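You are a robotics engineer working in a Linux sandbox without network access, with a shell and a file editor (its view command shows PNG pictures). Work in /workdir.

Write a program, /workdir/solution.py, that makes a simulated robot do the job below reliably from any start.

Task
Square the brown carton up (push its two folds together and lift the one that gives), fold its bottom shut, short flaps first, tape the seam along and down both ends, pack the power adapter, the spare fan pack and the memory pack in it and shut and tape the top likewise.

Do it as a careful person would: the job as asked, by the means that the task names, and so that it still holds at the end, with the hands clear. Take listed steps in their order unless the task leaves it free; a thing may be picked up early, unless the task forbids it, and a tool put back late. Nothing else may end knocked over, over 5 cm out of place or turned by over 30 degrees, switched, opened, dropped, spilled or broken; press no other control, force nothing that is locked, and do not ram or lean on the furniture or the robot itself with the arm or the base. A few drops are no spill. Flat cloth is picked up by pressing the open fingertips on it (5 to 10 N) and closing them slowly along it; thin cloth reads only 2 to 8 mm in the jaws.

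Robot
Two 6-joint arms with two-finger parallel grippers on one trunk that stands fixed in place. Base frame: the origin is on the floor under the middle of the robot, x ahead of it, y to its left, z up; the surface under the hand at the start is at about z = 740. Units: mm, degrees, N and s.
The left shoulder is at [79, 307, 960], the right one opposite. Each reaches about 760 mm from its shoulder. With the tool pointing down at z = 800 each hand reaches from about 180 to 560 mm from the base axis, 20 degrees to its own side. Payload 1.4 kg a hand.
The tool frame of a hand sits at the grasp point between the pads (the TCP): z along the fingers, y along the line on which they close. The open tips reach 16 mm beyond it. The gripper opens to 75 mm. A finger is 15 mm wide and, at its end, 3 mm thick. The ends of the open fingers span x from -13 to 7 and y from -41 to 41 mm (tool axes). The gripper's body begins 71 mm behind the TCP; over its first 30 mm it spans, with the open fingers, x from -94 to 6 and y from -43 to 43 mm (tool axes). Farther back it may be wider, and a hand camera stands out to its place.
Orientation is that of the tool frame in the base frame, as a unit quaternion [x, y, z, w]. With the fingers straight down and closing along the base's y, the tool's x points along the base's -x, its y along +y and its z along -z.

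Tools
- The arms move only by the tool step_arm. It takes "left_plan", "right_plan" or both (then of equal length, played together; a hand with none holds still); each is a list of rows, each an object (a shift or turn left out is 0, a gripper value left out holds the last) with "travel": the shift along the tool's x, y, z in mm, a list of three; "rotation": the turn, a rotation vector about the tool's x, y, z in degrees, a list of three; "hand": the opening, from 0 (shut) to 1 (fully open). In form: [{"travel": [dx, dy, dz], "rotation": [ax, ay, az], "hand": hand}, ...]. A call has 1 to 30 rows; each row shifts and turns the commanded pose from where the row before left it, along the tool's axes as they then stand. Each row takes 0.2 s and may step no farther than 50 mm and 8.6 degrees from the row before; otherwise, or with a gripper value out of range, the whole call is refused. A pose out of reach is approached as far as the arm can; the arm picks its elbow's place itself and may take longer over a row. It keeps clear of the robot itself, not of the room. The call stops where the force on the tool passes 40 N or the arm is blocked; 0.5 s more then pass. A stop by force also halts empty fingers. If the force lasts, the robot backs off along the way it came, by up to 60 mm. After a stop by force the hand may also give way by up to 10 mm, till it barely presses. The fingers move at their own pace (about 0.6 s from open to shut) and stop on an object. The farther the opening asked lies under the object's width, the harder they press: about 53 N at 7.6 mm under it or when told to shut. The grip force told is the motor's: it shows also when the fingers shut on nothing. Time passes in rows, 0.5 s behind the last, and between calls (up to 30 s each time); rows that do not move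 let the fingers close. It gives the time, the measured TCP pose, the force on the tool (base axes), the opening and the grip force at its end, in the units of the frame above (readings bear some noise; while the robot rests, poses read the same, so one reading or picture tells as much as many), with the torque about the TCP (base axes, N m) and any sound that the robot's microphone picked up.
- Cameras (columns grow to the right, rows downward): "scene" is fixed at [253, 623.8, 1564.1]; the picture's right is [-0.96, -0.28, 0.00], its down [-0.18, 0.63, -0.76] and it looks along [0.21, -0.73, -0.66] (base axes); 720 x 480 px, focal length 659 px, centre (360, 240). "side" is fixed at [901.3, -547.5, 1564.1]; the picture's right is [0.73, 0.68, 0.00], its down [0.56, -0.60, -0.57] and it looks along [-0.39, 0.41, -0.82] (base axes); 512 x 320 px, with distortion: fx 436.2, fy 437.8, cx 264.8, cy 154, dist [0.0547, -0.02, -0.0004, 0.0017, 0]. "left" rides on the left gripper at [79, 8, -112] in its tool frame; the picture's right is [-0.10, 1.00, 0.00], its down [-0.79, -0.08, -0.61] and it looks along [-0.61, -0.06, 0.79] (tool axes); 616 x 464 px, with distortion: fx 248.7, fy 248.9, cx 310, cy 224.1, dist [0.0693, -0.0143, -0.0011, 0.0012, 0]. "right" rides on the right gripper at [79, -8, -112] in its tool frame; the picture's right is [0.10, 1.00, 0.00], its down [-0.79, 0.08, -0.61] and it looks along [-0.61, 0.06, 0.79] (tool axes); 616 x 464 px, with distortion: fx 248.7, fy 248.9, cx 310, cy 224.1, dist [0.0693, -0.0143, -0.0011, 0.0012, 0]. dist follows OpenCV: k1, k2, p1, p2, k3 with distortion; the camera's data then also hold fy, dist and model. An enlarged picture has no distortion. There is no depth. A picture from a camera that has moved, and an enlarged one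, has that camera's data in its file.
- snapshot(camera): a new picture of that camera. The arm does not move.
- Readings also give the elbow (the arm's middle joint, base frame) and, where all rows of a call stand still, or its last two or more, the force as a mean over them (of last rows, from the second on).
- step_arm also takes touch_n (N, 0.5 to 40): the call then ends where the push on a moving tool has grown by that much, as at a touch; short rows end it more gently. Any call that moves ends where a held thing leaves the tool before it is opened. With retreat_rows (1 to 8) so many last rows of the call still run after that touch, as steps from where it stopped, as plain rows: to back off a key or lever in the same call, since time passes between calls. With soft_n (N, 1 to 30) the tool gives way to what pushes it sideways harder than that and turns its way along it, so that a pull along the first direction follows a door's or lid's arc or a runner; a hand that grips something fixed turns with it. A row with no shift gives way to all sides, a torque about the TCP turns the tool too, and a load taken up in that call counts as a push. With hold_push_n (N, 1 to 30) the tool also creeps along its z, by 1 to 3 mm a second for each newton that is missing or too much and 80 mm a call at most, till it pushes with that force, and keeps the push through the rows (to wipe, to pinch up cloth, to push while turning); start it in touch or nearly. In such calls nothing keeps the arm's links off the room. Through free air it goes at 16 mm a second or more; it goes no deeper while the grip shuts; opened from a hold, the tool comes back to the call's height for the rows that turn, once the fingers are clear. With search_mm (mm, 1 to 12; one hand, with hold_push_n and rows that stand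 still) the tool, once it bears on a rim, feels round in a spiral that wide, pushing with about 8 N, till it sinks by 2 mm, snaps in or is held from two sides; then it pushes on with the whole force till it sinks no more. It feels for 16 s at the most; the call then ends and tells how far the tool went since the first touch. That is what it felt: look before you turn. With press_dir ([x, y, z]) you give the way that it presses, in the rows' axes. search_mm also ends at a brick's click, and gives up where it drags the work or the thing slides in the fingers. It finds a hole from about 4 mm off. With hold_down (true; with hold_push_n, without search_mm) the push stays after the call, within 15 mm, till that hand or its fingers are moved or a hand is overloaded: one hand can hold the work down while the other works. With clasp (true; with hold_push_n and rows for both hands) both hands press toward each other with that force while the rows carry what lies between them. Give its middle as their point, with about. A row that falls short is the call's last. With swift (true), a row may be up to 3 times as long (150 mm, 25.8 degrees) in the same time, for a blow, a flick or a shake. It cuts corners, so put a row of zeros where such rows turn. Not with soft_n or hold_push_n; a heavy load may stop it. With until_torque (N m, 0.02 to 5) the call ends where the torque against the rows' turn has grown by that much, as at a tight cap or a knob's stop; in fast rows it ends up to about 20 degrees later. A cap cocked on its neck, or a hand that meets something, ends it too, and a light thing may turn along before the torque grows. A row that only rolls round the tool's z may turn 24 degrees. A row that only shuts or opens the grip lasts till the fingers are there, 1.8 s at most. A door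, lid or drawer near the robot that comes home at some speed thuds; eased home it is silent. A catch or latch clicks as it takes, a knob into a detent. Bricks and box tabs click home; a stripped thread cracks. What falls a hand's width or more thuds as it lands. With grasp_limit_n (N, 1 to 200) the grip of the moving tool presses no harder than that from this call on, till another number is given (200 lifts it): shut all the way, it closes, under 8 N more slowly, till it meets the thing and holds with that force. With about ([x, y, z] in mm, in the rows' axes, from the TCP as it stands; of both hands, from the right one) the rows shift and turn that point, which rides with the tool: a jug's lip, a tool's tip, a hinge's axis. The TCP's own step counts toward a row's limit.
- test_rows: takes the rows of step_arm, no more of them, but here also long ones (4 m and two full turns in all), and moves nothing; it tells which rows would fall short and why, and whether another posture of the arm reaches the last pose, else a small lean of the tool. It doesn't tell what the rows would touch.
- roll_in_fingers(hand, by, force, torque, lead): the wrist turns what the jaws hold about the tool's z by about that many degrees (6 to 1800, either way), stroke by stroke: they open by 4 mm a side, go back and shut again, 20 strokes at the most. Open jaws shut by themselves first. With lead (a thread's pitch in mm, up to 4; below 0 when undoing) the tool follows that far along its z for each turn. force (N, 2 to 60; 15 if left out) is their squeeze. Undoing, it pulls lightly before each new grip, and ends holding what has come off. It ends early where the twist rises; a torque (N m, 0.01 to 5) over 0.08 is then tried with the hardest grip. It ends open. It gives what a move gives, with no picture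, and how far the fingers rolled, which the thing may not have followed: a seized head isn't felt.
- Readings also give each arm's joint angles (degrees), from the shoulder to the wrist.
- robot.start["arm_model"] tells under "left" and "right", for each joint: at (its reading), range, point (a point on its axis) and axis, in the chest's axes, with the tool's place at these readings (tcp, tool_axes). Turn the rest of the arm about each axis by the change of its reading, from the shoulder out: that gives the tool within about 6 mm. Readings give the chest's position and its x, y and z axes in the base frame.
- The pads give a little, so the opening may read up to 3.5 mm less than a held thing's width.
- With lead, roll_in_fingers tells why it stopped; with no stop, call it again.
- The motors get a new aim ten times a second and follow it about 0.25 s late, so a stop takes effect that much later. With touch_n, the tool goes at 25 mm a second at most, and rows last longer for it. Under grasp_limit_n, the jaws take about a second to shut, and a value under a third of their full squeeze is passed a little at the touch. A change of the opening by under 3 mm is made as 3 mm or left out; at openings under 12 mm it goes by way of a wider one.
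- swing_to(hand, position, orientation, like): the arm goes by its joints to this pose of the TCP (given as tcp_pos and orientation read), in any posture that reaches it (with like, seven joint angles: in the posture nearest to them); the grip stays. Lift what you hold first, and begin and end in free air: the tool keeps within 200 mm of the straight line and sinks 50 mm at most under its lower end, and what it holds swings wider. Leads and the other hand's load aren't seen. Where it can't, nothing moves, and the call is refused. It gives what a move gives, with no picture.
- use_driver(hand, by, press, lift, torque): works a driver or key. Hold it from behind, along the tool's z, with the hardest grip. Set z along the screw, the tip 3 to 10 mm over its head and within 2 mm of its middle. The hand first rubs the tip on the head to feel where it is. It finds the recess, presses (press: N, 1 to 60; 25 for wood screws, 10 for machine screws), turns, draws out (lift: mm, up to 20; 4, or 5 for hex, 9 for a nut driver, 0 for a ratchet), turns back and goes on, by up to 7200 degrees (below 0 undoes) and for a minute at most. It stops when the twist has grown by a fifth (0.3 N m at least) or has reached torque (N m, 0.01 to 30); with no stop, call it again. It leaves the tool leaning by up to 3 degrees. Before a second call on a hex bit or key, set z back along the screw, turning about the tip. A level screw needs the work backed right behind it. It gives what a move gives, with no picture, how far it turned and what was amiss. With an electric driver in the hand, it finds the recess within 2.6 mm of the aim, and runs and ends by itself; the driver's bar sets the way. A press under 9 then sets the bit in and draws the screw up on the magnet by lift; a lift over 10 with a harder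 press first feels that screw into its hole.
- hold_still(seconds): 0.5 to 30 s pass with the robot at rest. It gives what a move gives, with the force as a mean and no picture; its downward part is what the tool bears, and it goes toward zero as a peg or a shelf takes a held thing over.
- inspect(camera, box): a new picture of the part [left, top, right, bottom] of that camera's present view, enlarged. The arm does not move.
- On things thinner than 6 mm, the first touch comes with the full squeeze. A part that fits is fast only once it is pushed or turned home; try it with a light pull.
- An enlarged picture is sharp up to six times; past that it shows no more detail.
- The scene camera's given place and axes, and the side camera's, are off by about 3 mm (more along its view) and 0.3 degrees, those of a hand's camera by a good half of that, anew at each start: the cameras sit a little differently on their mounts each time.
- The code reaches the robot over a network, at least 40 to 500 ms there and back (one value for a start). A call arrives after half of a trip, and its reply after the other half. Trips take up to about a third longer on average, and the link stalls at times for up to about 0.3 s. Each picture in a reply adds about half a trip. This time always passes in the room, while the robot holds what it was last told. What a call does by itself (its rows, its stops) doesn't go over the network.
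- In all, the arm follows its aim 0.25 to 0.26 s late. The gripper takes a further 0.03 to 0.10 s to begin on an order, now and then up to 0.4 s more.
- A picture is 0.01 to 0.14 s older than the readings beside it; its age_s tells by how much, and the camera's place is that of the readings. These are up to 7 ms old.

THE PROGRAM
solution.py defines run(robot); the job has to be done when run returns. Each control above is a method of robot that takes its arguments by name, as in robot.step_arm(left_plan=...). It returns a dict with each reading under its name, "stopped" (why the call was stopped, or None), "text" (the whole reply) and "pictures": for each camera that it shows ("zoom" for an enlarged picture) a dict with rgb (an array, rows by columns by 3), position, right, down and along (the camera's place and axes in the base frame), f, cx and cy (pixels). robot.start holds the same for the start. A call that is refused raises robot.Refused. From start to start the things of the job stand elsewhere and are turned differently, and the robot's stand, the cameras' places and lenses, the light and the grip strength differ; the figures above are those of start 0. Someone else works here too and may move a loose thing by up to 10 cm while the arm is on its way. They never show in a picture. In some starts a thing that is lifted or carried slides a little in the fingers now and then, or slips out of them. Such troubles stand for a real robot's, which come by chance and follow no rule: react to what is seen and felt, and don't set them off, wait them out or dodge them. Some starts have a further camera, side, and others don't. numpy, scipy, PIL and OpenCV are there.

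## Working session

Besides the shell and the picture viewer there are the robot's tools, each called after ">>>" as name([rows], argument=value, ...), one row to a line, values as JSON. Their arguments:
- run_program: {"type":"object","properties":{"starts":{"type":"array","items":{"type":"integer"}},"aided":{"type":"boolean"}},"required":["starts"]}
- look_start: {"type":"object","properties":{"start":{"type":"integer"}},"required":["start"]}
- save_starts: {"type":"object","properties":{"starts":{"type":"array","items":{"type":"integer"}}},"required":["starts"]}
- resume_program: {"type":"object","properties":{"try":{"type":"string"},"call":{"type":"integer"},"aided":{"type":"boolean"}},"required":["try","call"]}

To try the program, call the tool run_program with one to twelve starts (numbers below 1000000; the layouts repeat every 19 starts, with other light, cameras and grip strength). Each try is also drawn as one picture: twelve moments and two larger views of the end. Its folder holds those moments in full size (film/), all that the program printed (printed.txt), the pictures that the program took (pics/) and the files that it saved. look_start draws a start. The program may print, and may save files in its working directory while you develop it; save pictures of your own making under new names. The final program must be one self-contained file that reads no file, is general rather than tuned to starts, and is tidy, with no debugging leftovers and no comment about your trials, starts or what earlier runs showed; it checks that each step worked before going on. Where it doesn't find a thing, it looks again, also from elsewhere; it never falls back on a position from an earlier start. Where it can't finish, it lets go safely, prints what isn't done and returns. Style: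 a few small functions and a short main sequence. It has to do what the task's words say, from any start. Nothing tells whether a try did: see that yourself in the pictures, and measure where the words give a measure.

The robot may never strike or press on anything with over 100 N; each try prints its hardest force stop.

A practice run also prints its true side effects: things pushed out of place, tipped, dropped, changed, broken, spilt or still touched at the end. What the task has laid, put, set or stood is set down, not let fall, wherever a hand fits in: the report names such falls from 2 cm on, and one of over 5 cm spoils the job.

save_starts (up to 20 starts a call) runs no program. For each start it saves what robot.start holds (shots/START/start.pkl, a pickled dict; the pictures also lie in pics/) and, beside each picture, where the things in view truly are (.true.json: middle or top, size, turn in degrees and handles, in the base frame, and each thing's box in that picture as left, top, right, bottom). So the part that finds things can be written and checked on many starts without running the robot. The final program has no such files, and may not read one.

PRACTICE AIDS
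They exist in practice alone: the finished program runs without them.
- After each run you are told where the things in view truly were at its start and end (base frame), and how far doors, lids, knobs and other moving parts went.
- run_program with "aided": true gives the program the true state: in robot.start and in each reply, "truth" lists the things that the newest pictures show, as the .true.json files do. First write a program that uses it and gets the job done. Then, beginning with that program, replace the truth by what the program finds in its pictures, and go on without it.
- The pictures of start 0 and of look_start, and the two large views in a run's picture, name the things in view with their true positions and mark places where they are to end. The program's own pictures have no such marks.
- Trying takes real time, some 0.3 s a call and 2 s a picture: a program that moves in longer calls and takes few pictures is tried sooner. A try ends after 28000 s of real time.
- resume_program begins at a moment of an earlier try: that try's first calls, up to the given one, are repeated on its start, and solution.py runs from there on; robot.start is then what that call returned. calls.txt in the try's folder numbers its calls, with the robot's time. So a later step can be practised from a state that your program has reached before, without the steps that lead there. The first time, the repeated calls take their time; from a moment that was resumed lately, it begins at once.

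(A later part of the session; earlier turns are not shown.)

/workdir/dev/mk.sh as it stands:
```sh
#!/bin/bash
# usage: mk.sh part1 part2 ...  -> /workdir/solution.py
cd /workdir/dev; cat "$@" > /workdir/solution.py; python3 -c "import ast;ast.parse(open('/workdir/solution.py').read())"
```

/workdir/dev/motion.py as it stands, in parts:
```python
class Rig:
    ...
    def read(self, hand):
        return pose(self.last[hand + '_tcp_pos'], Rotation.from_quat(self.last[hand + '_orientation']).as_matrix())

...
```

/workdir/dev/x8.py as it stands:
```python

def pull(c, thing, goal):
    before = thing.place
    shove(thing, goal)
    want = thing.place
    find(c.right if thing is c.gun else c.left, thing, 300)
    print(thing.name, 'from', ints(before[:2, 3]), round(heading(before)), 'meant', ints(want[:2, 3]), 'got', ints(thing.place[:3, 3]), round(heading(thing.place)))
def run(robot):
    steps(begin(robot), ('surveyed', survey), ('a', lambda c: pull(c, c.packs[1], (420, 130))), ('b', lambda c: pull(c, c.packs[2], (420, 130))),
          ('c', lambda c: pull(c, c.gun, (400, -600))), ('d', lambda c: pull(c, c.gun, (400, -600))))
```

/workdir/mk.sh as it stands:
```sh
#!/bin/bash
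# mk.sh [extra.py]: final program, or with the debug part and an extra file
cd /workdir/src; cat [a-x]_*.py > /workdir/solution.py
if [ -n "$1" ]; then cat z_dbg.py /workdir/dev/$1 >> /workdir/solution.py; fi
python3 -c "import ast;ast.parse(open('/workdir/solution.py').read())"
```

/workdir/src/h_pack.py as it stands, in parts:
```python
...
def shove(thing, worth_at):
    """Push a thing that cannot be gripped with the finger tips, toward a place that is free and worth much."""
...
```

```bash
cd /workdir && python3 - <<'E'
s=open('dev/x8.py').read()
s=s.replace("shove(thing, goal)\n","shove(thing, lambda places: -np.linalg.norm(places[:, :2, 3] - goal, axis=1))\n")
open('dev/x8.py','w').write(s)
E
export OMP_NUM_THREADS=1; time python3 dev/t14.py 2>&1 | tail -25; ./mk.sh x8.py; cat rep.sh log.sh
```

```text
0 OK 3352 --- lay_tapeR[26,4,99]
1 OK 3219 - lay_tapeR[24,4,99]
2 OK 3189 -- stand_upL[12,3,99] lay_tapeR[23,0,99]
3 OK 3249 -- push_foldL[45,0,0] lay_tapeR[26,4,99]
4 OK 3292 -- push_foldL[46,0,0] lay_tapeR[24,4,99]
5 OK 3287 -- lay_tapeR[25,4,99]
6 OK 3426 --- lay_tapeR[24,4,99]
7 OK 3148 - stand_upL[13,4,99] lay_tapeR[24,4,99]
8 OK 3377 --- lay_tapeR[24,4,99]
9 OK 3354 -- fold_shorR[11,64,-22] crease_leR[11,49,-24] fold_longR[11,51,-19] lay_tapeR[31,4,99] tip_overR[11,69,-20]
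10 OK 3321 -- lay_tapeR[24,4,99]
11 OK 3314 -- lay_tapeR[24,4,99]
12 OK 3239 - lay_tapeR[24,4,99]
13 OK 3231 - lay_tapeR[25,4,99]
14 OK 3308 -- crease_leR[11,49,-20] lay_tapeR[27,4,99]
15 OK 3154 - push_foldL[47,0,0] lay_tapeR[24,4,99]
16 OK 3298 -- fold_shorR[11,64,-20] crease_leR[11,49,-24] fold_longR[13,51,-19] lay_tapeR[31,4,99] tip_overR[11,76,-20]
17 OK 3202 - lay_tapeR[24,4,99]
18 OK 3241 - lay_tapeR[24,4,99]
#!/bin/bash
# rep.sh [run]: short report of all tries of a run
cd /workdir; r=${1:-$(ls runs | tail -1 | cut -d_ -f1)}
for d in runs/${r}_start*; do echo "== ${d#runs/} $(grep CHECKPOINT $d/log.txt | tail -1) | $(grep STATE $d/log.txt | tail -1)"
grep -E "TROUBLE|MOVED|Error|CHECKPOINT" $d/log.txt | awk '/CHECKPOINT/{c=$2;next}{print "   after " c ": " $0}' | cut -c1-190 | uniq -c | head -${N:-5}; done
#!/bin/bash
# log.sh [start]: log of the newest try (of that start)
cd /workdir; cat $(ls -d runs/*start${1:-*} | tail -1)/log.txt
real	2m52.806s
user	5m23.823s
sys	0m2.138s
```

>>> run_program(starts=[3])

```text
start 3: the program ran to its end; ended at 194 s after 77 calls; force stops 0; side effects: none; picture: runs/106_start3/film.png
truly, at the start (base frame, mm): brown carton middle [475.0, -74.0, 750.0], turned -90.0 degrees; power adapter middle [617.0, 122.0, 763.0], turned -73.0 degrees; brown carton inside top [436.0, -74.0, 826.0], turned -90.0 degrees; spare fan pack middle [390.0, 85.0, 761.0], turned 96.0 degrees; memory pack middle [596.0, 264.0, 758.0], turned 158.0 degrees; brown carton left bottom flap middle [395.0, -40.0, 756.0], turned to 0.0 degrees (shut 90.0, open 0.0); brown carton front bottom flap middle [392.0, -75.0, 750.0], turned to 0.0 degrees (shut 90.0, open 0.0); brown carton back bottom flap middle [393.0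, -225.0, 759.0], turned to 0.0 degrees (shut 90.0, open 0.0); brown carton left wall middle [475.0, -39.0, 756.0], turned to 2.0 degrees (shut 90.0, open 0.0); brown carton back wall middle [477.0, -224.0, 759.0], turned to 178.0 degrees (shut 90.0, open 0.0); grey work board middle [506.0, -149.0, 744.0], turned -90.0 degrees; brown carton left top flap middle [555.0, -38.0, 756.0], turned to 0.0 degrees (shut 90.0, open 0.0); brown carton front top flap middle [559.0, -73.0, 750.0], turned to 0.0 degrees (shut 90.0, open 0.0); brown carton back top flap middle [560.0, -223.0, 759.0], turned to 0.0 degrees (shut 90.0, open 0.0)
truly, at the end (base frame, mm): brown carton middle [475.0, -74.0, 750.0], turned -90.0 degrees; power adapter middle [565.0, 116.0, 763.0], turned -67.0 degrees; brown carton inside top [436.0, -74.0, 826.0], turned -90.0 degrees; spare fan pack middle [390.0, 85.0, 761.0], turned 96.0 degrees; memory pack middle [560.0, 236.0, 758.0], turned 161.0 degrees; red tape gun middle [476.0, -501.0, 777.0], turned 10.0 degrees; brown carton right wall middle [477.0, -259.0, 752.0], turned to 2.0 degrees (shut 90.0, open 0.0); brown carton right bottom flap middle [397.0, -260.0, 752.0], turned to -0.0 degrees (shut 90.0, open 0.0); brown carton back wall middle [477.0, -224.0, 759.0], turned to 178.0 degrees (shut 90.0, open 0.0); brown carton right top flap middle [557.0, -258.0, 752.0], turned to -0.0 degrees (shut 90.0, open 0.0); brown carton back bottom flap middle [393.0, -225.0, 759.0], turned to 0.0 degrees (shut 90.0, open 0.0); brown carton back top flap middle [560.0, -223.0, 759.0], turned to 0.0 degrees (shut 90.0, open 0.0); grey work board middle [506.0, -149.0, 744.0], turned -90.0 degrees; brown carton front bottom flap middle [392.0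, -75.0, 750.0], turned to 0.0 degrees (shut 90.0, open 0.0); brown carton front top flap middle [559.0, -73.0, 750.0], turned to 0.0 degrees (shut 90.0, open 0.0); brown carton left wall middle [475.0, -39.0, 756.0], turned to 2.0 degrees (shut 90.0, open 0.0)
truly, parts that move: brown carton left bottom flap turns from 90 (shut) to 0 (open) degrees: 0 at the start, 0 to 0 on the way, 0 at the end; brown carton front bottom flap turns from 90 (shut) to 0 (open) degrees: 0 at the start, 0 to 0 on the way, 0 at the end; brown carton back bottom flap turns from 90 (shut) to 0 (open) degrees: 0 at the start, 0 to 0 on the way, 0 at the end; brown carton left wall turns from 90 (shut) to 0 (open) degrees: 2 at the start, 2 to 2 on the way, 2 at the end; brown carton back wall turns from 90 (shut) to 0 (open) degrees: 178 at the start, 178 to 178 on the way, 178 at the end; brown carton left top flap turns from 90 (shut) to 0 (open) degrees: 0 at the start, 0 to 0 on the way, 0 at the end; brown carton front top flap turns from 90 (shut) to 0 (open) degrees: 0 at the start, 0 to 0 on the way, 0 at the end; brown carton back top flap turns from 90 (shut) to 0 (open) degrees: 0 at the start, 0 to 0 on the way, 0 at the end
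power adapter from 617,124 17 meant 562,124 got 565,116,763 23
memory pack from 596,264 68 meant 554,229 got 560,235,760 71
tape gun from 501,-458 6 meant 491,-512 got 493,-495,777 2
tape gun from 493,-495 2 meant 472,-487 got 474,-500,778 10
```

```bash
cd /workdir && ./mk.sh && wc solution.py && sed -n 1,440p solution.py
```

```text
 1989 12258 94219 solution.py
"""Squares a flat carton up, shuts and tapes its bottom, packs three things in it, and shuts and tapes its top.

Lengths are in mm, angles in degrees, forces in N. A pose is a 4 x 4 matrix in the base frame.
The carton's frame has X along the seam toward the robot's left, Y toward the front wall and Z toward the flaps in work.
"""
import collections
import contextlib
import heapq
import itertools
import math
import re

import cv2
import numpy as np
from scipy.spatial.distance import cdist
from scipy.spatial.transform import Rotation


class Trouble(Exception):
    """A step did not work."""


# ---------------------------------------------------------------- geometry

X, Y, Z = np.eye(3)
CORNERS = np.array(list(itertools.product((-1.0, 1.0), repeat=3)))


def sin(degrees):
    return np.sin(np.radians(degrees))


def cos(degrees):
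    return np.cos(np.radians(degrees))


def angle(y, x):
    return np.degrees(np.arctan2(y, x))


def unit(v):
    return np.asarray(v, float) / np.linalg.norm(v)


def rot(axis, degrees):
    """Rotation about an axis; a stack of them for an array of angles."""
    K = np.cross(np.eye(3), unit(axis))
    a = np.asarray(degrees, float)[..., None, None]
    return np.eye(3) + sin(a) * K + (1 - cos(a)) * (K @ K)


def rotvec(R):
    return Rotation.from_matrix(R).as_rotvec(degrees=True)


def from_rotvec(v):
    return Rotation.from_rotvec(np.array(v, float), degrees=True).as_matrix()


def pose(p=(0, 0, 0), R=np.eye(3)):
    T = np.zeros(np.broadcast_shapes(np.shape(p)[:-1], R.shape[:-2]) + (4, 4))
    T[..., :3, :3], T[..., :3, 3], T[..., 3, 3] = R, p, 1
    return T


def flat_pose(x, y, z, yaw):
    return pose(np.stack(np.broadcast_arrays(x, y, z), -1), rot(Z, yaw))


def heading(T):
    return angle(T[1, 0], T[0, 0])


def raised(T, height):
    return pose((0, 0, height)) @ T


def backed(T, distance):
    """A tool pose, drawn back along the fingers."""
    return T @ pose((0, 0, -distance))


def inv(T):
    return np.linalg.inv(T)


def apply(T, points):
    points = np.asarray(points, float)
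    if points.ndim == 1:
        return T[..., :3, :3] @ points + T[..., :3, 3]
    return points @ np.swapaxes(T[..., :3, :3], -1, -2) + T[..., None, :3, 3]


def between(A, B, t):
    return pose(A[:3, 3] + t * (B[:3, 3] - A[:3, 3]), A[:3, :3] @ from_rotvec(t * rotvec(A[:3, :3].T @ B[:3, :3])))


def nudged(T, change):
    """T, shifted by change[:3] and turned about its own origin by change[3:6]."""
    return pose(T[:3, 3] + change[:3], from_rotvec(change[3:6]) @ T[:3, :3])


def nudge_between(A, B):
    return np.r_[B[:3, 3] - A[:3, 3], rotvec(B[:3, :3] @ A[:3, :3].T)]


def aim(z, x):
    """Tool axes with the fingers along z and the camera's side as near to x as may be."""
    z = unit(z)
    x = unit(np.asarray(x, float) - z * np.dot(x, z))
    return np.column_stack([x, np.cross(z, x), z])


def tip_at(p, R):
    """Tool pose that puts the finger tips at p."""
    return backed(pose(p, R), 16)


def block(low, high):
    return np.where(CORNERS < 0, low, high).astype(float)


def drum(x, y, radius, low, high, sides=24):
    a = np.arange(sides) * 360 / sides
    return np.array([(x + radius * cos(b), y + radius * sin(b), z) for b in a for z in (low, high)])


def lattice(xs, ys, z):
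    return np.stack(np.meshgrid(xs, ys, z), -1)[:, :, 0]


def box_around(T, points):
    """The box with the axes of T that holds these points of T's frame: its pose and half its size."""
    low, high = np.min(points, 0), np.max(points, 0)
    return T @ pose((low + high) / 2), (high - low) / 2


def box_gap(points, box):
    """Distance of points from a box, below zero inside it."""
    d = np.abs(apply(inv(box[0]), points)) - box[1]
    return np.linalg.norm(np.maximum(d, 0), axis=-1) + np.minimum(d.max(-1), 0)


# ---------------------------------------------------------------- the arms

SIDE = {'left': 1.0, 'right': -1.0}
OTHER = {'left': 'right', 'right': 'left'}
LIMITS = np.array([[-148, 173], [-88, 118], [24, 175], [-88, 88], [2, 178], [-118, 118]], float)
STIFFNESS = np.array([80e3, 80e3, 80e3, 10e3, 10e3, 10e3])
LEVERS = np.array([7, 7, 6, 4, 3, 2])
NUDGES = np.array(list(itertools.product(range(-60, 61, 5), range(-60, 61, 5), range(-60, 61, 10))))
DOWN = aim(-Z, -X)
BEAM = block((-130, -480, 780), (160, 480, 850))
POLE = block((-110, -45, 780), (-15, 45, 1700))


def mount(hand):
    return np.array([60, 300 * SIDE[hand], 960])


def link_frames(hand, q):
    """Frames of the arm's links, from the shoulder to the tool, at joint angles q."""
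    s, q = -SIDE[hand], np.moveaxis(q, -1, 0)
    T, frames = pose(mount(hand), rot(Z, s * q[0])), []
    for shift, axis, turn in (((20, 0, 0), Y, q[1]), ((0, 0, 264), Y, q[2]), ((-60, 0, 245), Y, q[3]),
                              ((0, 0, 74), X, s * (q[4] - 90)), ((0, 0, 35.3), Z, s * q[5]), ((44, 0, 131), Z, 0)):
        T = T @ pose(shift, rot(axis, turn))
        frames.append(T)
    return frames


def joints_for(hand, T):
    """Elbow-up joint angles for tool poses. Beyond the arm's length the elbow's angle falls below its limit."""
    s = -SIDE[hand]
    w = np.moveaxis(apply(T, (-44, 0, -166.3)) - mount(hand), -1, 0)
    yaw = angle(w[1], w[0])
    R = rot(Z, -yaw) @ T[..., :3, :3]
    swing = -np.degrees(np.arcsin(np.clip(R[..., 1, 2], -1, 1)))
    pitch = (angle(R[..., 0, 2], R[..., 2, 2]) + 45) % 360 - 45
    r, z = np.hypot(w[0], w[1]) - 20 - 74 * sin(pitch), w[2] - 74 * cos(pitch)
    upper, fore = 264.0, math.hypot(60, 245)
    reach = (r * r + z * z - upper ** 2 - fore ** 2) / (2 * upper * fore)
    bend = np.degrees(np.arccos(np.clip(reach, -1, 1))) - 100 * np.maximum(reach - 1, 0)
    shoulder = angle(r, z) - angle(fore * sin(bend), upper + fore * cos(bend))
    elbow = bend + angle(60, 245)
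    return np.stack([s * yaw, shoulder, elbow, pitch - shoulder - elbow, s * swing + 90, s * angle(R[..., 1, 0], R[..., 1, 1])], -1)


def joint_margin(q):
    return np.minimum(q - LIMITS[:, 0], LIMITS[:, 1] - q).min(-1)


def joint_torques(hand, q, point, force, torque=0.0):
    """Torques (N mm) at the joints from a force at a point of the tool."""
    s, f = -SIDE[hand], link_frames(hand, q)
    axes = [s * Z, f[0][:3, 1], f[1][:3, 1], f[2][:3, 1], s * f[3][:3, 0], s * f[4][:3, 2]]
    origins = [mount(hand)] + [T[:3, 3] for T in f[:5]]
    return np.array([a @ (np.cross(point - o, force) + torque) for a, o in zip(axes, origins)])


def hand_parts(hand, width):
    """Corners of the convex parts of a hand in its tool frame: the fingers, the body and the camera."""
    w = width / 2
    finger = np.array([(-4, w, 16), (4, w, 16), (-4, w + 3, 16), (4, w + 3, 16), (-16, w, -5), (-16, w + 6, -5), (6, w + 8, -5),
                       (-45, w + 8, -30), (6, w + 15, -30), (-84, w, -64), (-84, w + 12, -64), (6, w, -64), (6, w + 26, -62)])
    camera = np.array([79, 8 * SIDE[hand], -112]) + 17 * CORNERS
    return [finger, finger * (1, -1, 1), block((-94, -48, -101), (6, 48, -66)), camera]


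def arm_balls(hand, q, width, load=np.zeros((0, 3))):
    """Middles and radii of balls that cover the arm from the elbow on, with what the hand holds."""
    f = link_frames(hand, q)
    skin = np.vstack(hand_parts(hand, width) + [load, [(-44, y, z) for y in (-48, 48) for z in (-66, -101)], [(-94, 0, -85), (35, 0, -120)]])
    groups = ((f[5], skin, 0), (f[5], [(-44, 0, -125), (-44, 0, -165)], 38), (f[2], [(0, 0, 74), (0, 0, 37), (0, 0, 0)], 48),
              (f[1], [(-60, 0, z) for z in range(0, 220, 50)], 42))
    return np.concatenate([apply(T, p) for T, p, _ in groups], -2), np.concatenate([[r] * len(p) for _, p, r in groups])


# ---------------------------------------------------------------- moving

class Arm:
    """One arm. Its poses are true ones: the errors of its readings, as far as the pictures have shown them, are taken off.

    The errors are the offsets of its joints (6), the lean (2) and shift (3) of its foot, and the seat of its camera (6)."""

    SPREAD = (0.6, 0.7, 0.6, 2.5, 1.2, 2.5, 0.4, 0.5, 3, 3, 3, 1.5, 1.5, 1.5, 0.2, 0.2, 0.2)
    PLAY = np.r_[0.15, 0.15, 0.15, 0.3, 0.3, 0.6, np.zeros(11)]

    def __init__(self, cell, name):
        self.cell, self.name = cell, name
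        self.errors = np.r_[0, 1.0, 0.4, 0, 0, 0, 0, -1.1, np.zeros(9)]
        self.foot = self.foot_for(self.errors)
        self.held, self.hold, self.source, self.pressing = None, None, None, False
        self.was_told(self.reading)

    def foot_for(self, errors):
        home, lean = pose((340, 280 * SIDE[self.name], 960), DOWN), pose(R=from_rotvec((errors[6], errors[7], 0)))
        bent = lean @ link_frames(self.name, joints_for(self.name, home) + errors[:6])[-1]
        return pose(errors[8:11] + home[:3, 3] - bent[:3, 3]) @ lean

    def correct(self, change):
        self.errors = self.errors + change
        self.foot = self.foot_for(self.errors)

    def camera(self, given, errors):
        """True pose of the hand's camera, from the one given with its picture."""
        tool = self.foot_for(errors) @ link_frames(self.name, self.q + errors[:6])[-1]
        return tool @ nudged(inv(self.reading) @ given, errors[11:])

    def joints(self, T):
        return joints_for(self.name, inv(self.foot) @ T) - self.errors[:6]

    def tool(self, q):
        return self.foot @ link_frames(self.name, q + self.errors[:6])[-1]

    @property
    def reading(self):
        last = self.cell.last
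        return pose(last[self.name + '_tcp_pos'], Rotation.from_quat(last[self.name + '_orientation']).as_matrix())

    @property
    def q(self):
        return joints_for(self.name, self.reading)

    @property
    def place(self):
        return self.tool(self.q)

    @property
    def aim(self):
        return self.tool(self.order)

    @property
    def tip(self):
        return apply(self.place, (0, 0, 16))

    @property
    def width(self):
        return self.cell.last[self.name + '_gripper_width']

    @property
    def force(self):
        return np.array(self.cell.last[self.name + '_wrist_force'])

    @property
    def other(self):
        return self.cell.arms[OTHER[self.name]]

    def give(self, q, force, point):
        """How far the soft joints give way to a force at a point of the tool."""
        at = apply(link_frames(self.name, q)[-1], point)
        return np.degrees(joint_torques(self.name, q, at, np.asarray(force, float)) / STIFFNESS)

    def sag(self, q):
        if self.held is None:
            return np.zeros(6)
        return self.give(q, -self.held.weight * Z, apply(inv(self.hold), self.held.middle))

    def pushing(self, T, force, point=(0, 0, 0)):
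        """The aim with which the tool, held up at T, pushes with this force."""
        q = self.joints(T)
        return self.tool(q + self.give(q, force, point))

    def was_told(self, T):
        """Note the aim that the robot has for this arm, in terms of its readings."""
        q = joints_for(self.name, T)
        self.sent, self.order = T, q + self.sag(q)

    def aims(self, path):
        """The poses to tell the robot for a path of joint angles, beginning with the one that it has."""
        return np.array([self.sent] + [link_frames(self.name, q - self.sag(q))[-1] for q in path])

    def move(self, *poses, width=None, **options):
        self.cell.move({self: poses}, widths={self: width}, **options)

    def stay(self, rows=3, width=None, **options):
        self.cell.play({self: np.tile(self.order, (rows, 1))}, {self: width}, **options)

    def go(self, T, width=None):
        """Go to T by a free way."""
        self.cell.play({self: paced(self, route(self, self.joints(T)))}, {self: width})

    def anchor(self):
        """Tell the robot the noted aim outright. As rows only tell steps, an error in that aim would last and grow with the way."""
        robot = self.cell.robot
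        with contextlib.suppress(robot.Refused):
            self.cell.last = robot.swing_to(hand=self.name, position=self.sent[:3, 3].tolist(), like=self.cell.last[self.name + '_joint angles'],
                                            orientation=Rotation.from_matrix(self.sent[:3, :3]).as_quat().tolist())

    def hold_down(self, force):
        self.pressing = True
        self.stay(15, hold_push_n=force, press_dir=(self.reading[:3, :3].T @ -Z).tolist(), hold_down=True)

    def lift_off(self, *poses):
        """Leave a hold_down. The robot has shifted the aim by itself; the force tells by how much."""
        wrench = np.r_[self.force, 1000 * np.array(self.cell.last[self.name + '_torque'])]
        bend = np.degrees(joint_torques(self.name, self.q, self.reading[:3, 3], wrench[:3], wrench[3:]) / STIFFNESS)
        self.was_told(link_frames(self.name, self.q - bend)[-1])
        self.pressing = False
        self.move(*poses)
        self.was_told(self.reading)

    def carry(self, thing, hold=None):
        """Take up a load, or none. What the robot was told stays as it is, so that the next move eases the weight on or off."""
        self.held, self.hold = thing, hold
        self.was_told(self.sent)

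    def lose_hold(self):
        """What the hand held has slipped out. It is believed to lie below, till it is looked for."""
        thing = self.held
        thing.fall(self.place @ inv(self.hold))
        thing.fallen = True
        self.carry(None)
        raise Trouble(f'the {thing.name} slipped out of the {self.name} hand')

    def balls(self, q, width=None):
        load = np.zeros((0, 3)) if self.held is None else apply(inv(self.hold), self.held.skin())
        middles, radii = arm_balls(self.name, q + self.errors[:6], self.width if width is None else width, load)
        return apply(self.foot, middles), radii

    def clearance(self, q, width=None, boxes=None):
        """Least distance from things, from the other arm and from its own upper arm, at these joint angles."""
        middles, radii = self.balls(q, width)
        others, their_radii = self.other.balls(self.other.q)
        gaps = [box_gap(middles, box) for box in (self.cell.obstacles() if boxes is None else boxes)]
        gaps.append((cdist(middles.reshape(-1, 3), others) - their_radii - 15).min(1).reshape(middles.shape[:-1]))
        for name, angles, top, radius in ((self.name, q, 150, 52), (self.other.name, self.other.q, 250, 72)):
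            upper = apply(link_frames(name, angles)[0], [(0, 0, z) for z in range(-50, top + 1, 50)])
            gaps.append(np.linalg.norm(middles[..., None, :] - upper[..., None, :, :], axis=-1).min(-1) - radius)
        return (np.min(gaps, 0) - radii).min(-1)

    def eased(self, T, point=(0, 0, 16), margin=12.0):
        """T, turned about a point of the tool as little as the reach asks."""
        if joint_margin(self.joints(T)) >= margin:
            return T
        choices = pose(apply(T, point), from_rotvec(NUDGES) @ T[:3, :3]) @ pose(-np.asarray(point, float))
        return choices[np.argmin(np.linalg.norm(NUDGES, axis=1) + 10 * np.maximum(margin - joint_margin(self.joints(choices)), 0))]


def route(arm, goal):
    """Corners of a way through the joint angles that keeps clear of things; an A* search that tests its edges late."""
    ends = np.array([arm.order, goal])
    lifted = [backed(raised(T, up), back) for T in arm.tool(ends) for up, back in ((60, 0), (130, 0), (0, 70), (70, 70))]
    dice = arm.cell.dice
    spots = ends[0] + dice.random((500, 1)) * (goal - ends[0]) + dice.normal(size=(500, 6)) * (20, 25, 30, 30, 25, 30)
    spots = np.vstack([arm.joints(np.array(lifted)), spots])
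    spots = spots[joint_margin(spots) > 3]
    boxes = arm.cell.obstacles()
    spots = np.vstack([ends, spots[arm.clearance(spots, boxes=boxes) > 30][:70]])
    length, end_gaps = cdist(spots * LEVERS, spots * LEVERS), arm.clearance(ends, boxes=boxes)

    def lack(a, b):
        q = np.linspace(spots[a], spots[b], int(length[a, b] / 15) + 2)
        needed = np.minimum(28, (end_gaps - 2 + 0.15 * cdist(q * LEVERS, ends * LEVERS)).min(1))
        return np.maximum(needed - arm.clearance(q, boxes=boxes), 0).max()

    queue, done = [(0.0, 0.0, (0,), True)], set()
    while True:
        _, cost, way, tested = heapq.heappop(queue)
        if way[-1] in done:
            continue
        if not tested:
            cost += 40 * lack(*way[-2:])
            heapq.heappush(queue, (cost + length[way[-1], 1], cost, way, True))
        elif way[-1] != 1:
            done.add(way[-1])
            for k, leg in enumerate(length[way[-1]] + 20):
                heapq.heappush(queue, (cost + leg + length[k, 1], cost + leg, way + (k,), False))
        elif max(map(lack, way, way[1:])) > 20:
            raise Trouble(f'the {arm.name} hand has no free way')
        else:
            return spots[list(way)]


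def paced(arm, corners):
    """Joint angles, row by row, along a way, with a short halt at each corner."""
    path = []
    for a, b in zip(corners, corners[1:]):
        share = np.linspace(0, 1, 40)
        T = arm.tool(a + share[:, None] * (b - a))
        rows = np.r_[0, np.cumsum(rows_between(T[:-1], T[1:], *((32, 7) if arm.held is None else (20, 4.5))))]
        path += [a + s * (b - a) for s in np.interp(np.linspace(0, rows[-1], int(rows[-1]) + 2)[1:], rows, share)] + [b]


def rows_between(A, B, step, turn):
    gap = inv(A) @ B
    return np.maximum(np.linalg.norm(gap[..., :3, 3], axis=-1) / step, np.linalg.norm(rotvec(gap[..., :3, :3]), axis=-1) / turn)


def plan_for(aims, width):
    rows = [{'travel': step[:3, 3].tolist(), 'rotation': rotvec(step[:3, :3]).tolist()} for step in inv(aims[:-1]) @ aims[1:]]
    if width is not None:
        rows[0]['hand'] = float(np.clip(width / 75, 0, 1))
    return rows


# ---------------------------------------------------------------- pictures

class SceneCamera:
```

```bash
cd /workdir && cat src/c_vision.py
```

```text
# ---------------------------------------------------------------- pictures

class SceneCamera:
    name, SPREAD, PLAY = 'scene', (3, 3, 4, 0.3, 0.3, 0.3), np.full(6, 0.03)

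    def __init__(self):
        self.errors = np.zeros(6)

    def correct(self, change):
        self.errors = self.errors + change

    @staticmethod
    def camera(given, errors):
        return nudged(given, errors)


class View:
    """A picture without lens distortion, and which of its pixels are free of the robot and of other things."""

    def __init__(self, eye, picture):
        axes = np.column_stack([picture['right'], picture['down'], picture['along']])
        self.eye, self.given = eye, pose(picture['position'], Rotation.from_matrix(axes).as_matrix())
        self.place = eye.camera(self.given, eye.errors)
        self.f = np.array([picture['f'], picture.get('fy', picture['f'])], float)
        self.centre = np.array([picture['cx'], picture['cy']]) - 0.5
        height, width = picture['rgb'].shape[:2]
        K = np.array([[self.f[0], 0, self.centre[0]], [0, self.f[1], self.centre[1]], [0, 0, 1]])
        u, v = cv2.initUndistortRectifyMap(K, np.array(picture.get('dist', np.zeros(5))), None, K, (width, height), cv2.CV_32FC1)
        self.rgb = cv2.GaussianBlur(cv2.remap(picture['rgb'].astype(np.float32), u, v, cv2.INTER_LINEAR), (0, 0), 0.7)
        self.inside = ((u > 1) & (v > 1) & (u < width - 2) & (v < height - 2)).astype(np.float32)
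        self.free, self.ground = self.inside.copy(), np.median(self.rgb, (0, 1))

    def pixels(self, local):
        return local[..., :2] / np.maximum(local[..., 2:], 5.0) * self.f + self.centre

    def project(self, points):
        return self.pixels(apply(inv(self.place), points))

    def hide(self, corners, spread):
        """Mark what a convex thing covers as not seen."""
        local = apply(inv(self.place), corners)
        if local[:, 2].max() > 20:
            hull = cv2.convexHull(np.clip(self.pixels(local), -5000, 5000).astype(np.int32))
            cv2.fillConvexPoly(self.free, hull, 0)
            cv2.polylines(self.free, [hull], True, 0, 2 * spread + 1)

    def hide_arm(self, arm):
        for part in hand_parts(arm.name, arm.width)[:3 if arm is self.eye else 4]:
            self.hide(apply(arm.place, part), 5)
        frames = link_frames(arm.name, arm.q)
        spine = [mount(arm.name), *(apply(frames[k], p) for k, p in ((0, (0, 0, 0)), (1, (0, 0, 0)), (1, (-60, 0, 0)), (2, (0, 0, 0)),
                                                                     (3, (0, 0, 0)), (5, (-44, 0, -135))))]
        for a, b in zip(spine, spine[1:]):
            for middle in apply(inv(self.place), np.linspace(a, b, 8)):
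                if middle[2] > 40 and arm is not self.eye:
                    cv2.circle(self.free, np.int32(self.pixels(middle)).tolist(), int(58 * self.f[0] / middle[2]), 0, -1)
        if arm is self.eye:
            self.free[int(self.centre[1] + 0.3 * self.f[1]):] = 0

    def tint(self):
        """Logarithms of red, green and blue against the board's."""
        return np.moveaxis(np.log((self.rgb + 8) / (self.ground + 8)).astype(np.float32), -1, 0)


def sample(image, pixels):
    flat = np.asarray(pixels, np.float32).reshape(-1, pixels.shape[-2], 2)
    return cv2.remap(image, flat[..., 0], flat[..., 1], cv2.INTER_LINEAR).reshape(pixels.shape[:-1] + image.shape[2:])


def commonest(colours):
    logs = np.log(colours + 8)
    logs -= 0.8 * logs.mean(1, keepdims=True)
    alike = cdist(logs, logs) < 0.06
    return np.median(colours[alike[alike.sum(1).argmax()]], 0)


def ramp(value, low, high):
    return np.clip((value - low) / (high - low), 0, 1).astype(np.float32)


# Each of these gives how much each pixel looks like a part of the thing, and how much like that thing alone.

def carton_colours(view):
    r, _, b = np.moveaxis(view.rgb, -1, 0)
    brown = ramp((r - b) / (r + b + 12), -0.04, 0.3)
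    return brown, brown


def gun_colours(view):
    r, g, _ = np.moveaxis(view.rgb, -1, 0)
    return carton_colours(view)[0], ramp((r - g) / (r + g + 12), 0.17, 0.3)


def board_colours(view):
    _, g, b = view.tint()
    grey = ramp(b + 3 * (b - g), -0.8, 0.25)
    return grey, 0.25 * grey


def black_colours(view):
    r, g, b = view.tint()
    dark = ramp(-np.maximum(np.maximum(r, g), b), 0.15, 1.0)
    return dark, dark


def printed_colours(view, ink):
    r, g, b = view.tint()
    return np.maximum(ink, np.maximum(ramp(r + g + b, 0.2, 1.4), ramp(r - b, 0.04, 0.25))), ink


def blue_colours(view):
    r, g, b = view.tint()
    return printed_colours(view, ramp(np.minimum(b - r, 2.5 * (b - g)), 0.1, 0.6))


def green_colours(view):
    r, g, b = view.tint()
    return printed_colours(view, ramp(np.minimum(g - r, g - b), 0.05, 0.3))


def outline(view, parts, outlined=None, spacing=3.5):
    """Points on the outline of convex parts (corners in the camera's frame), as shares between two corners, with outward normals.

    Parts after the first outlined ones only hide these."""
    hulls, ends, shares, normals, first = [], [np.zeros((0, 2), int)], [np.zeros(0)], [np.zeros((0, 2))], 0
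    for corners in parts:
        if corners[:, 2].min() > 15:
            pixels = view.pixels(corners)
            order = cv2.convexHull(pixels.astype(np.float32), returnPoints=False)[:, 0]
            sides = np.roll(pixels[order], -1, 0) - pixels[order]
            lengths = np.linalg.norm(sides, axis=1) + 1e-9
            outward = sides[:, ::-1] * (1, -1) / lengths[:, None]
            run = np.r_[0, np.cumsum(np.minimum(lengths, 600))]
            at = np.arange(spacing / 2, run[-1], spacing)
            k = np.searchsorted(run, at) - 1
            hulls.append((outward, (pixels[order] * outward).sum(1), first + len(corners)))
            ends.append(first + np.c_[order[k], np.roll(order, -1)[k]])
            shares.append((at - run[k]) / np.diff(run)[k])
            normals.append(outward[k])
        first += len(corners)
    ends, shares, normals = np.vstack(ends), np.concatenate(shares)[:, None], np.vstack(normals)
    pixels = outline_pixels(view, parts, ends, shares)
    keep = (pixels > 2).all(1) & (pixels < np.array(view.free.shape[::-1]) - 3).all(1) & (ends[:, 0] < sum(map(len, parts[:outlined])))
    for (outward, limits, last), out in itertools.product(hulls, (0.3, 2.0, 5.0)):
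        keep &= ((pixels + out * normals) @ outward.T - limits).max(1) > 0.6 * (ends[:, 0] >= last)
    return ends[keep], shares[keep], normals[keep]


def outline_pixels(view, parts, ends, shares):
    corners = np.vstack(parts)
    return view.pixels(corners[ends[:, 0]] * (1 - shares) + corners[ends[:, 1]] * shares)


def edges_near(view, likeness, pixels, normals, reach):
    """Along each normal: how far off the thing's edge is, and how clear it is (below 0 where it is hidden)."""
    steps = np.arange(-reach - 4, reach + 4.1, 0.5)
    lines = pixels[:, None] + steps[:, None] * normals[:, None]
    kernel = np.r_[np.linspace(0.5, 1, 8), 0, -np.linspace(1, 0.5, 8)][None] / 6
    drop = cv2.filter2D(sample(likeness, lines), -1, kernel)[:, 8:-8]
    clear = cv2.erode(sample(view.free, lines), np.ones((1, 13)))[:, 8:-8] > 0.99
    steps = steps[8:-8]
    peaks = clear & (drop >= np.roll(drop, 1, 1)) & (drop >= np.roll(drop, -1, 1))
    peaks[:, [0, -1]] = False
    score = np.where(peaks, drop * (1 - 0.5 * (steps / reach) ** 2), 0)
    best = np.clip(score.argmax(1), 1, len(steps) - 2)
    a, b, c = (drop[np.arange(len(best)), best + k] for k in (-1, 0, 1))
    offset = steps[best] + np.clip(0.25 * (a - c) / np.minimum(a - 2 * b + c, -1e-6), -0.25, 0.25)
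    return offset, np.where(clear[:, len(steps) // 2], np.where(score.max(1) > 0, b, 0), -1)


Fit = collections.namedtuple('Fit', 'change covariance share count')


def fit_outline(view, thing, shape, expected):
    """Find the change x, of expected covariance, at which the parts shape(x) match the picture."""
    likeness, prior, x = thing.colours(view)[0], inv(expected), np.zeros(len(expected))
    for reach in (28, 22, 16, 12, 9, 6, 4, 4):
        parts = shape(x)
        ends, shares, normals = outline(view, parts, thing.outlined)
        if len(ends) < 8:
            return Fit(x, expected, 0.0, 0)
        pixels = outline_pixels(view, parts, ends, shares)
        J = np.column_stack([((outline_pixels(view, shape(x + 0.05 * e), ends, shares) - pixels) * normals).sum(1) / 0.05
                             for e in np.eye(len(x))])
        offset, clearness = edges_near(view, likeness, pixels, normals, reach)
        trust, step = ramp(clearness, 0.1, 0.4), np.zeros(len(x))
        for scale in reach * np.array([0.6, 0.4, 0.3, 0.2, 0.2]):
            miss = offset - J @ step
            weight = trust / (1 + (miss / scale) ** 2) ** 2 / (1.3 + 0.35 * reach) ** 2
            information = J.T @ (J * weight[:, None]) + prior
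            step = np.linalg.solve(information, J.T @ (weight * offset) - prior @ x)
        x = x + step
    count = int(((np.abs(miss) < 2.0) & (trust > 0.3)).sum())
    return Fit(x, inv(information), count / max((clearness >= 0).sum(), 1), count)


def likely_places(view, thing, middle, values, reach, cell_size=4):
    """The best few places for a thing: its outline is slid over the picture as that falls on the level of its middle."""
    likeness, mark = thing.colours(view)
    steps = np.arange(-reach - thing.radius - 30, reach + thing.radius + 30, cell_size)
    grid = middle[:3, 3] + lattice(steps, steps, 0)
    pixels = view.project(grid)
    free = sample(view.free, pixels) * (apply(inv(view.place), grid)[..., 2] > 30)
    evidence, marked = ((sample(image, pixels) * free).astype(np.float32) for image in (likeness - 0.5, mark))
    distance = np.linalg.norm(grid - middle[:3, 3], axis=-1)
    allowed = thing.cell.on_board(grid, -130 if thing.fallen else -30) & (distance < reach)
    turns, scores = [nudged(middle, np.r_[np.zeros(5), yaw]) for yaw in thing.yaws], []
    for T in turns:
        stamp = np.zeros((int(2 * thing.radius + 120) // cell_size | 1,) * 2, np.float32)
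        for part in thing.parts(values)[:thing.outlined]:
            rays = apply(T, part) - view.place[:3, 3]
            shadow = view.place[:3, 3] + rays * (middle[2, 3] - view.place[2, 3]) / np.minimum(rays[:, 2:], -20) - middle[:3, 3]
            cv2.fillConvexPoly(stamp, cv2.convexHull(np.int32(np.round(shadow[:, :2] / cell_size + len(stamp) // 2))), 1)
        areas = stamp, stamp - cv2.erode(stamp, np.ones((7, 7))), cv2.dilate(stamp, np.ones((7, 7))) - stamp
        whole, inner, outer = (area / max(area.sum(), 1) for area in areas)
        edged, filled = cv2.filter2D(evidence, -1, inner - outer, borderType=0), cv2.filter2D(marked, -1, whole, borderType=0)
        scores.append(np.where(allowed & (filled > 0.08), edged + filled - 0.03 * distance / reach, -1))
    scores, places = np.array(scores), []
    while len(places) < 4 and scores.max() > 0.15:
        k, row, column = np.unravel_index(scores.argmax(), scores.shape)
        places.append(pose(grid[row, column], turns[k][:3, :3]))
        scores[max(k - 1, 0):k + 2, max(row - 6, 0):row + 7, max(column - 6, 0):column + 7] = -1
    return places


# ---------------------------------------------------------------- the things

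TOP = 748.0
FOUND = np.array([20, 20, 0.7, 0.4, 0.4, 10])
ROLLER = np.array([141.5, -50.5, 0])
LYING = np.array([[0, 0, -1.0], [1, 0, 0], [0, -1, 0]])


def lying_at(thing, x, y, yaw=0.0, tilt=np.eye(3)):
    """The pose of a thing that rests on the board."""
    return flat_pose(x, y, TOP - (np.vstack(thing.parts()) @ tilt[2]).min(), yaw) @ pose(R=tilt)


class Thing:
    """A thing with the corners of its convex parts in its own frame. Its place is None while it is not known.

    Its guesses are other pairs of place and values that it may have, till a view tells them apart."""

    outlined, RESTS = None, [np.eye(3), rot(X, 90)]

    def __init__(self, cell, name, colours, shape, yaws, weight=0.0, middle=(0, 0, 0)):
        self.cell, self.name, self.colours, self.shape, self.yaws = cell, name, colours, shape, yaws
        self.weight, self.middle = weight, middle
        self.place, self.values, self.guesses, self.fallen = None, np.zeros(0), [], False

    def parts(self, values=None):
        return self.shape

    def skin(self, values=None):
        return np.vstack([part[::len(part) // 20 * 2 + 1] for part in self.parts(values)])

    @property
    def radius(self):
        return np.linalg.norm(self.skin(), axis=1).max()

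    def box(self):
        return box_around(self.place, self.skin())

    def matches(self, fit):
        return fit.share > {self.cell.board: 0.55, self.cell.gun: 0.63}.get(self, 0.7) and fit.count > 22

    def offset(self, place, values):
        """How far a guess lies from what is believed."""
        return cdist(apply(place, self.skin(values)), apply(self.place, self.skin())).min(1).max()

    def expect(self, spread, *guesses):
        (self.place, self.values), *self.guesses = guesses
        self.cell.belief.reset(self, spread)

    def fall(self, place):
        """It may have come to rest in any of its ways, or lean on something."""
        self.expect((20, 20, 7, 11, 11, 10), *[(lying_at(self, *place[:2, 3], heading(place), R), self.values) for R in self.RESTS])

    def correct(self, change):
        if self.place is not None:
            self.place, self.values = nudged(self.place, change), self.values + change[6:]


class Gun(Thing):
    """Its x runs from the handle to the nose and its z along the reel's hub. Its parts are reel, roller, handle and the plate under them,
    which only hides the others."""

    outlined = 3
    RESTS = [rot(Y, pitch) @ rot(X, roll) for pitch, roll in ((0, 0), (0, 180), (-21, -90), (-6, 90), (-12, -50), (-12, -130), (18, 0), (18, 180))]

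    def __init__(self, cell):
        handle = np.vstack([block((-152, -29, -13), (-23, -7, 14)), block((-152, -26, -16), (-23, -10, 17))])
        plate = np.array([(x, y, z) for x, y in ((-40, -40), (-40, 14), (72, 14), (150, -50), (143, -60)) for z in (-29, -27)])
        shape = [drum(36, 9, 54, -24, 26), drum(*ROLLER[:2], 12, -24, 24, 8), handle, plate]
        super().__init__(cell, 'tape gun', gun_colours, shape, range(0, 360, 12), 5.2, (20, -5, -3))


class Carton(Thing):
    """Its values are the skew (0 when square) and the angles of the flaps: left, right, front, back at +Z, then at -Z."""

    def __init__(self, cell):
        super().__init__(cell, 'carton', carton_colours, None, range(-36, 37, 6))
        self.values = np.r_[88.0, np.zeros(8)]

    @property
    def lies(self):
        return abs(self.place[2, 2]) < 0.5

    @property
    def floored(self):
        """Whether the flaps at -Z are shut."""
        return min(self.values[7:]) > 60

    @property
    def depth(self):
        return 47 if self.floored else 121

    def fall(self, place):
        """It may stand or lie now, and be skewed."""
        x, y, yaw, skews = *place[:2, 3], heading(place), (0,) if self.floored else (3, 20, 45, 88)
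        guesses = [(flat_pose(x, y, TOP + self.depth, yaw), skew) for skew in skews[:2]]
        guesses += [(flat_pose(x, y, TOP + 3.5 + 75 * cos(skew), yaw - 90) @ pose(R=LYING), skew) for skew in skews]
        self.expect(np.r_[20, 20, 3, 1, 1, 10, 8, np.full(8, 5.0)], *[(T, np.r_[skew, self.values[1:]]) for T, skew in guesses])

    def parts(self, values=None):
        skew, *flaps = self.values if values is None else values
        across, parts = np.array([sin(skew), cos(skew), 0]), []
        for k, (middle, way, length, height) in enumerate(((110 * X, across, 75, 41.5), (-110 * X, -across, 75, 41.5),
                                                           (75 * across, -X, 110, 45.5), (-75 * across, X, 110, 45.5))):
            out = np.array([way[1], -way[0], 0])
            middle = middle + 1.75 * out
            parts.append(middle + CORNERS @ np.array([length * way, 1.75 * out, height * Z]))
            for up, fold in ((Z, flaps[k]), (-Z, flaps[k + 4])):
                along, face = cos(fold) * up - sin(fold) * out, cos(fold) * out + sin(fold) * up
                parts.append(middle + height * up + 38 * along + CORNERS @ np.array([(length - 2) * way, 1.75 * face, 38 * along]))
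        return parts


class Belief:
    """A Kalman filter over the errors of arms and cameras and the places of things."""

    def __init__(self):
        self.spans, self.covariance = {}, np.zeros((0, 0))

    def reset(self, item, spread):
        if item not in self.spans:
            self.spans[item] = len(self.covariance) + np.arange(len(spread))
            self.covariance = np.pad(self.covariance, (0, len(spread)))
        self.covariance[self.spans[item]] = self.covariance[:, self.spans[item]] = 0
        self.loosen(item, spread)

    def loosen(self, item, spread):
        span = self.spans[item][:len(spread)]
        self.covariance[span, span] += np.square(spread)

    def link(self, view, thing, place):
        """How a thing's look in a picture hangs on all that is estimated, and the covariance to expect of that look."""
        eye = view.eye
        J = np.column_stack([nudge_between(place, view.place @ inv(eye.camera(view.given, eye.errors + 0.01 * e)) @ place) / 0.01
                             for e in np.eye(len(eye.errors))])
        A = np.zeros((len(self.spans[thing]), len(self.covariance)))
        A[:, self.spans[thing]], A[:6, self.spans[eye]] = np.eye(len(A)), J
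        expected = A @ self.covariance @ A.T + 1e-4 * np.eye(len(A))
        expected[:6, :6] += J * eye.PLAY ** 2 @ J.T
        return A, expected

    def fit(self, view, thing, place, values):
        def shape(x):
            T = inv(view.place) @ nudged(place, x)
            return [apply(T, part) for part in thing.parts(values + x[6:])]
        return fit_outline(view, thing, shape, self.link(view, thing, place)[1])

    def best_fits(self, view, thing, guesses):
        """Fit, place and values of each guess that suits a view about as well as the best match, in the order given.

        A view that shows little of the thing rules out little."""
        fits = [(self.fit(view, thing, *guess), *guess) for guess in guesses]
        scores = [fit.share ** 3 * fit.count for fit, *_ in fits]
        best = max([score for (fit, *_), score in zip(fits, scores) if thing.matches(fit)], default=math.inf)
        return [fit for fit, score in zip(fits, scores) if score > np.clip(best - 8, 0.5 * best, 0.85 * best)]

    def update(self, view, thing, fit):
        A, expected = self.link(view, thing, thing.place)
        gain = self.covariance @ A.T @ inv(expected)
        self.covariance -= gain @ (expected - fit.covariance) @ gain.T
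        for item, span in self.spans.items():
            item.correct(gain[span] @ fit.change)
        view.place = view.eye.camera(view.given, view.eye.errors)
```

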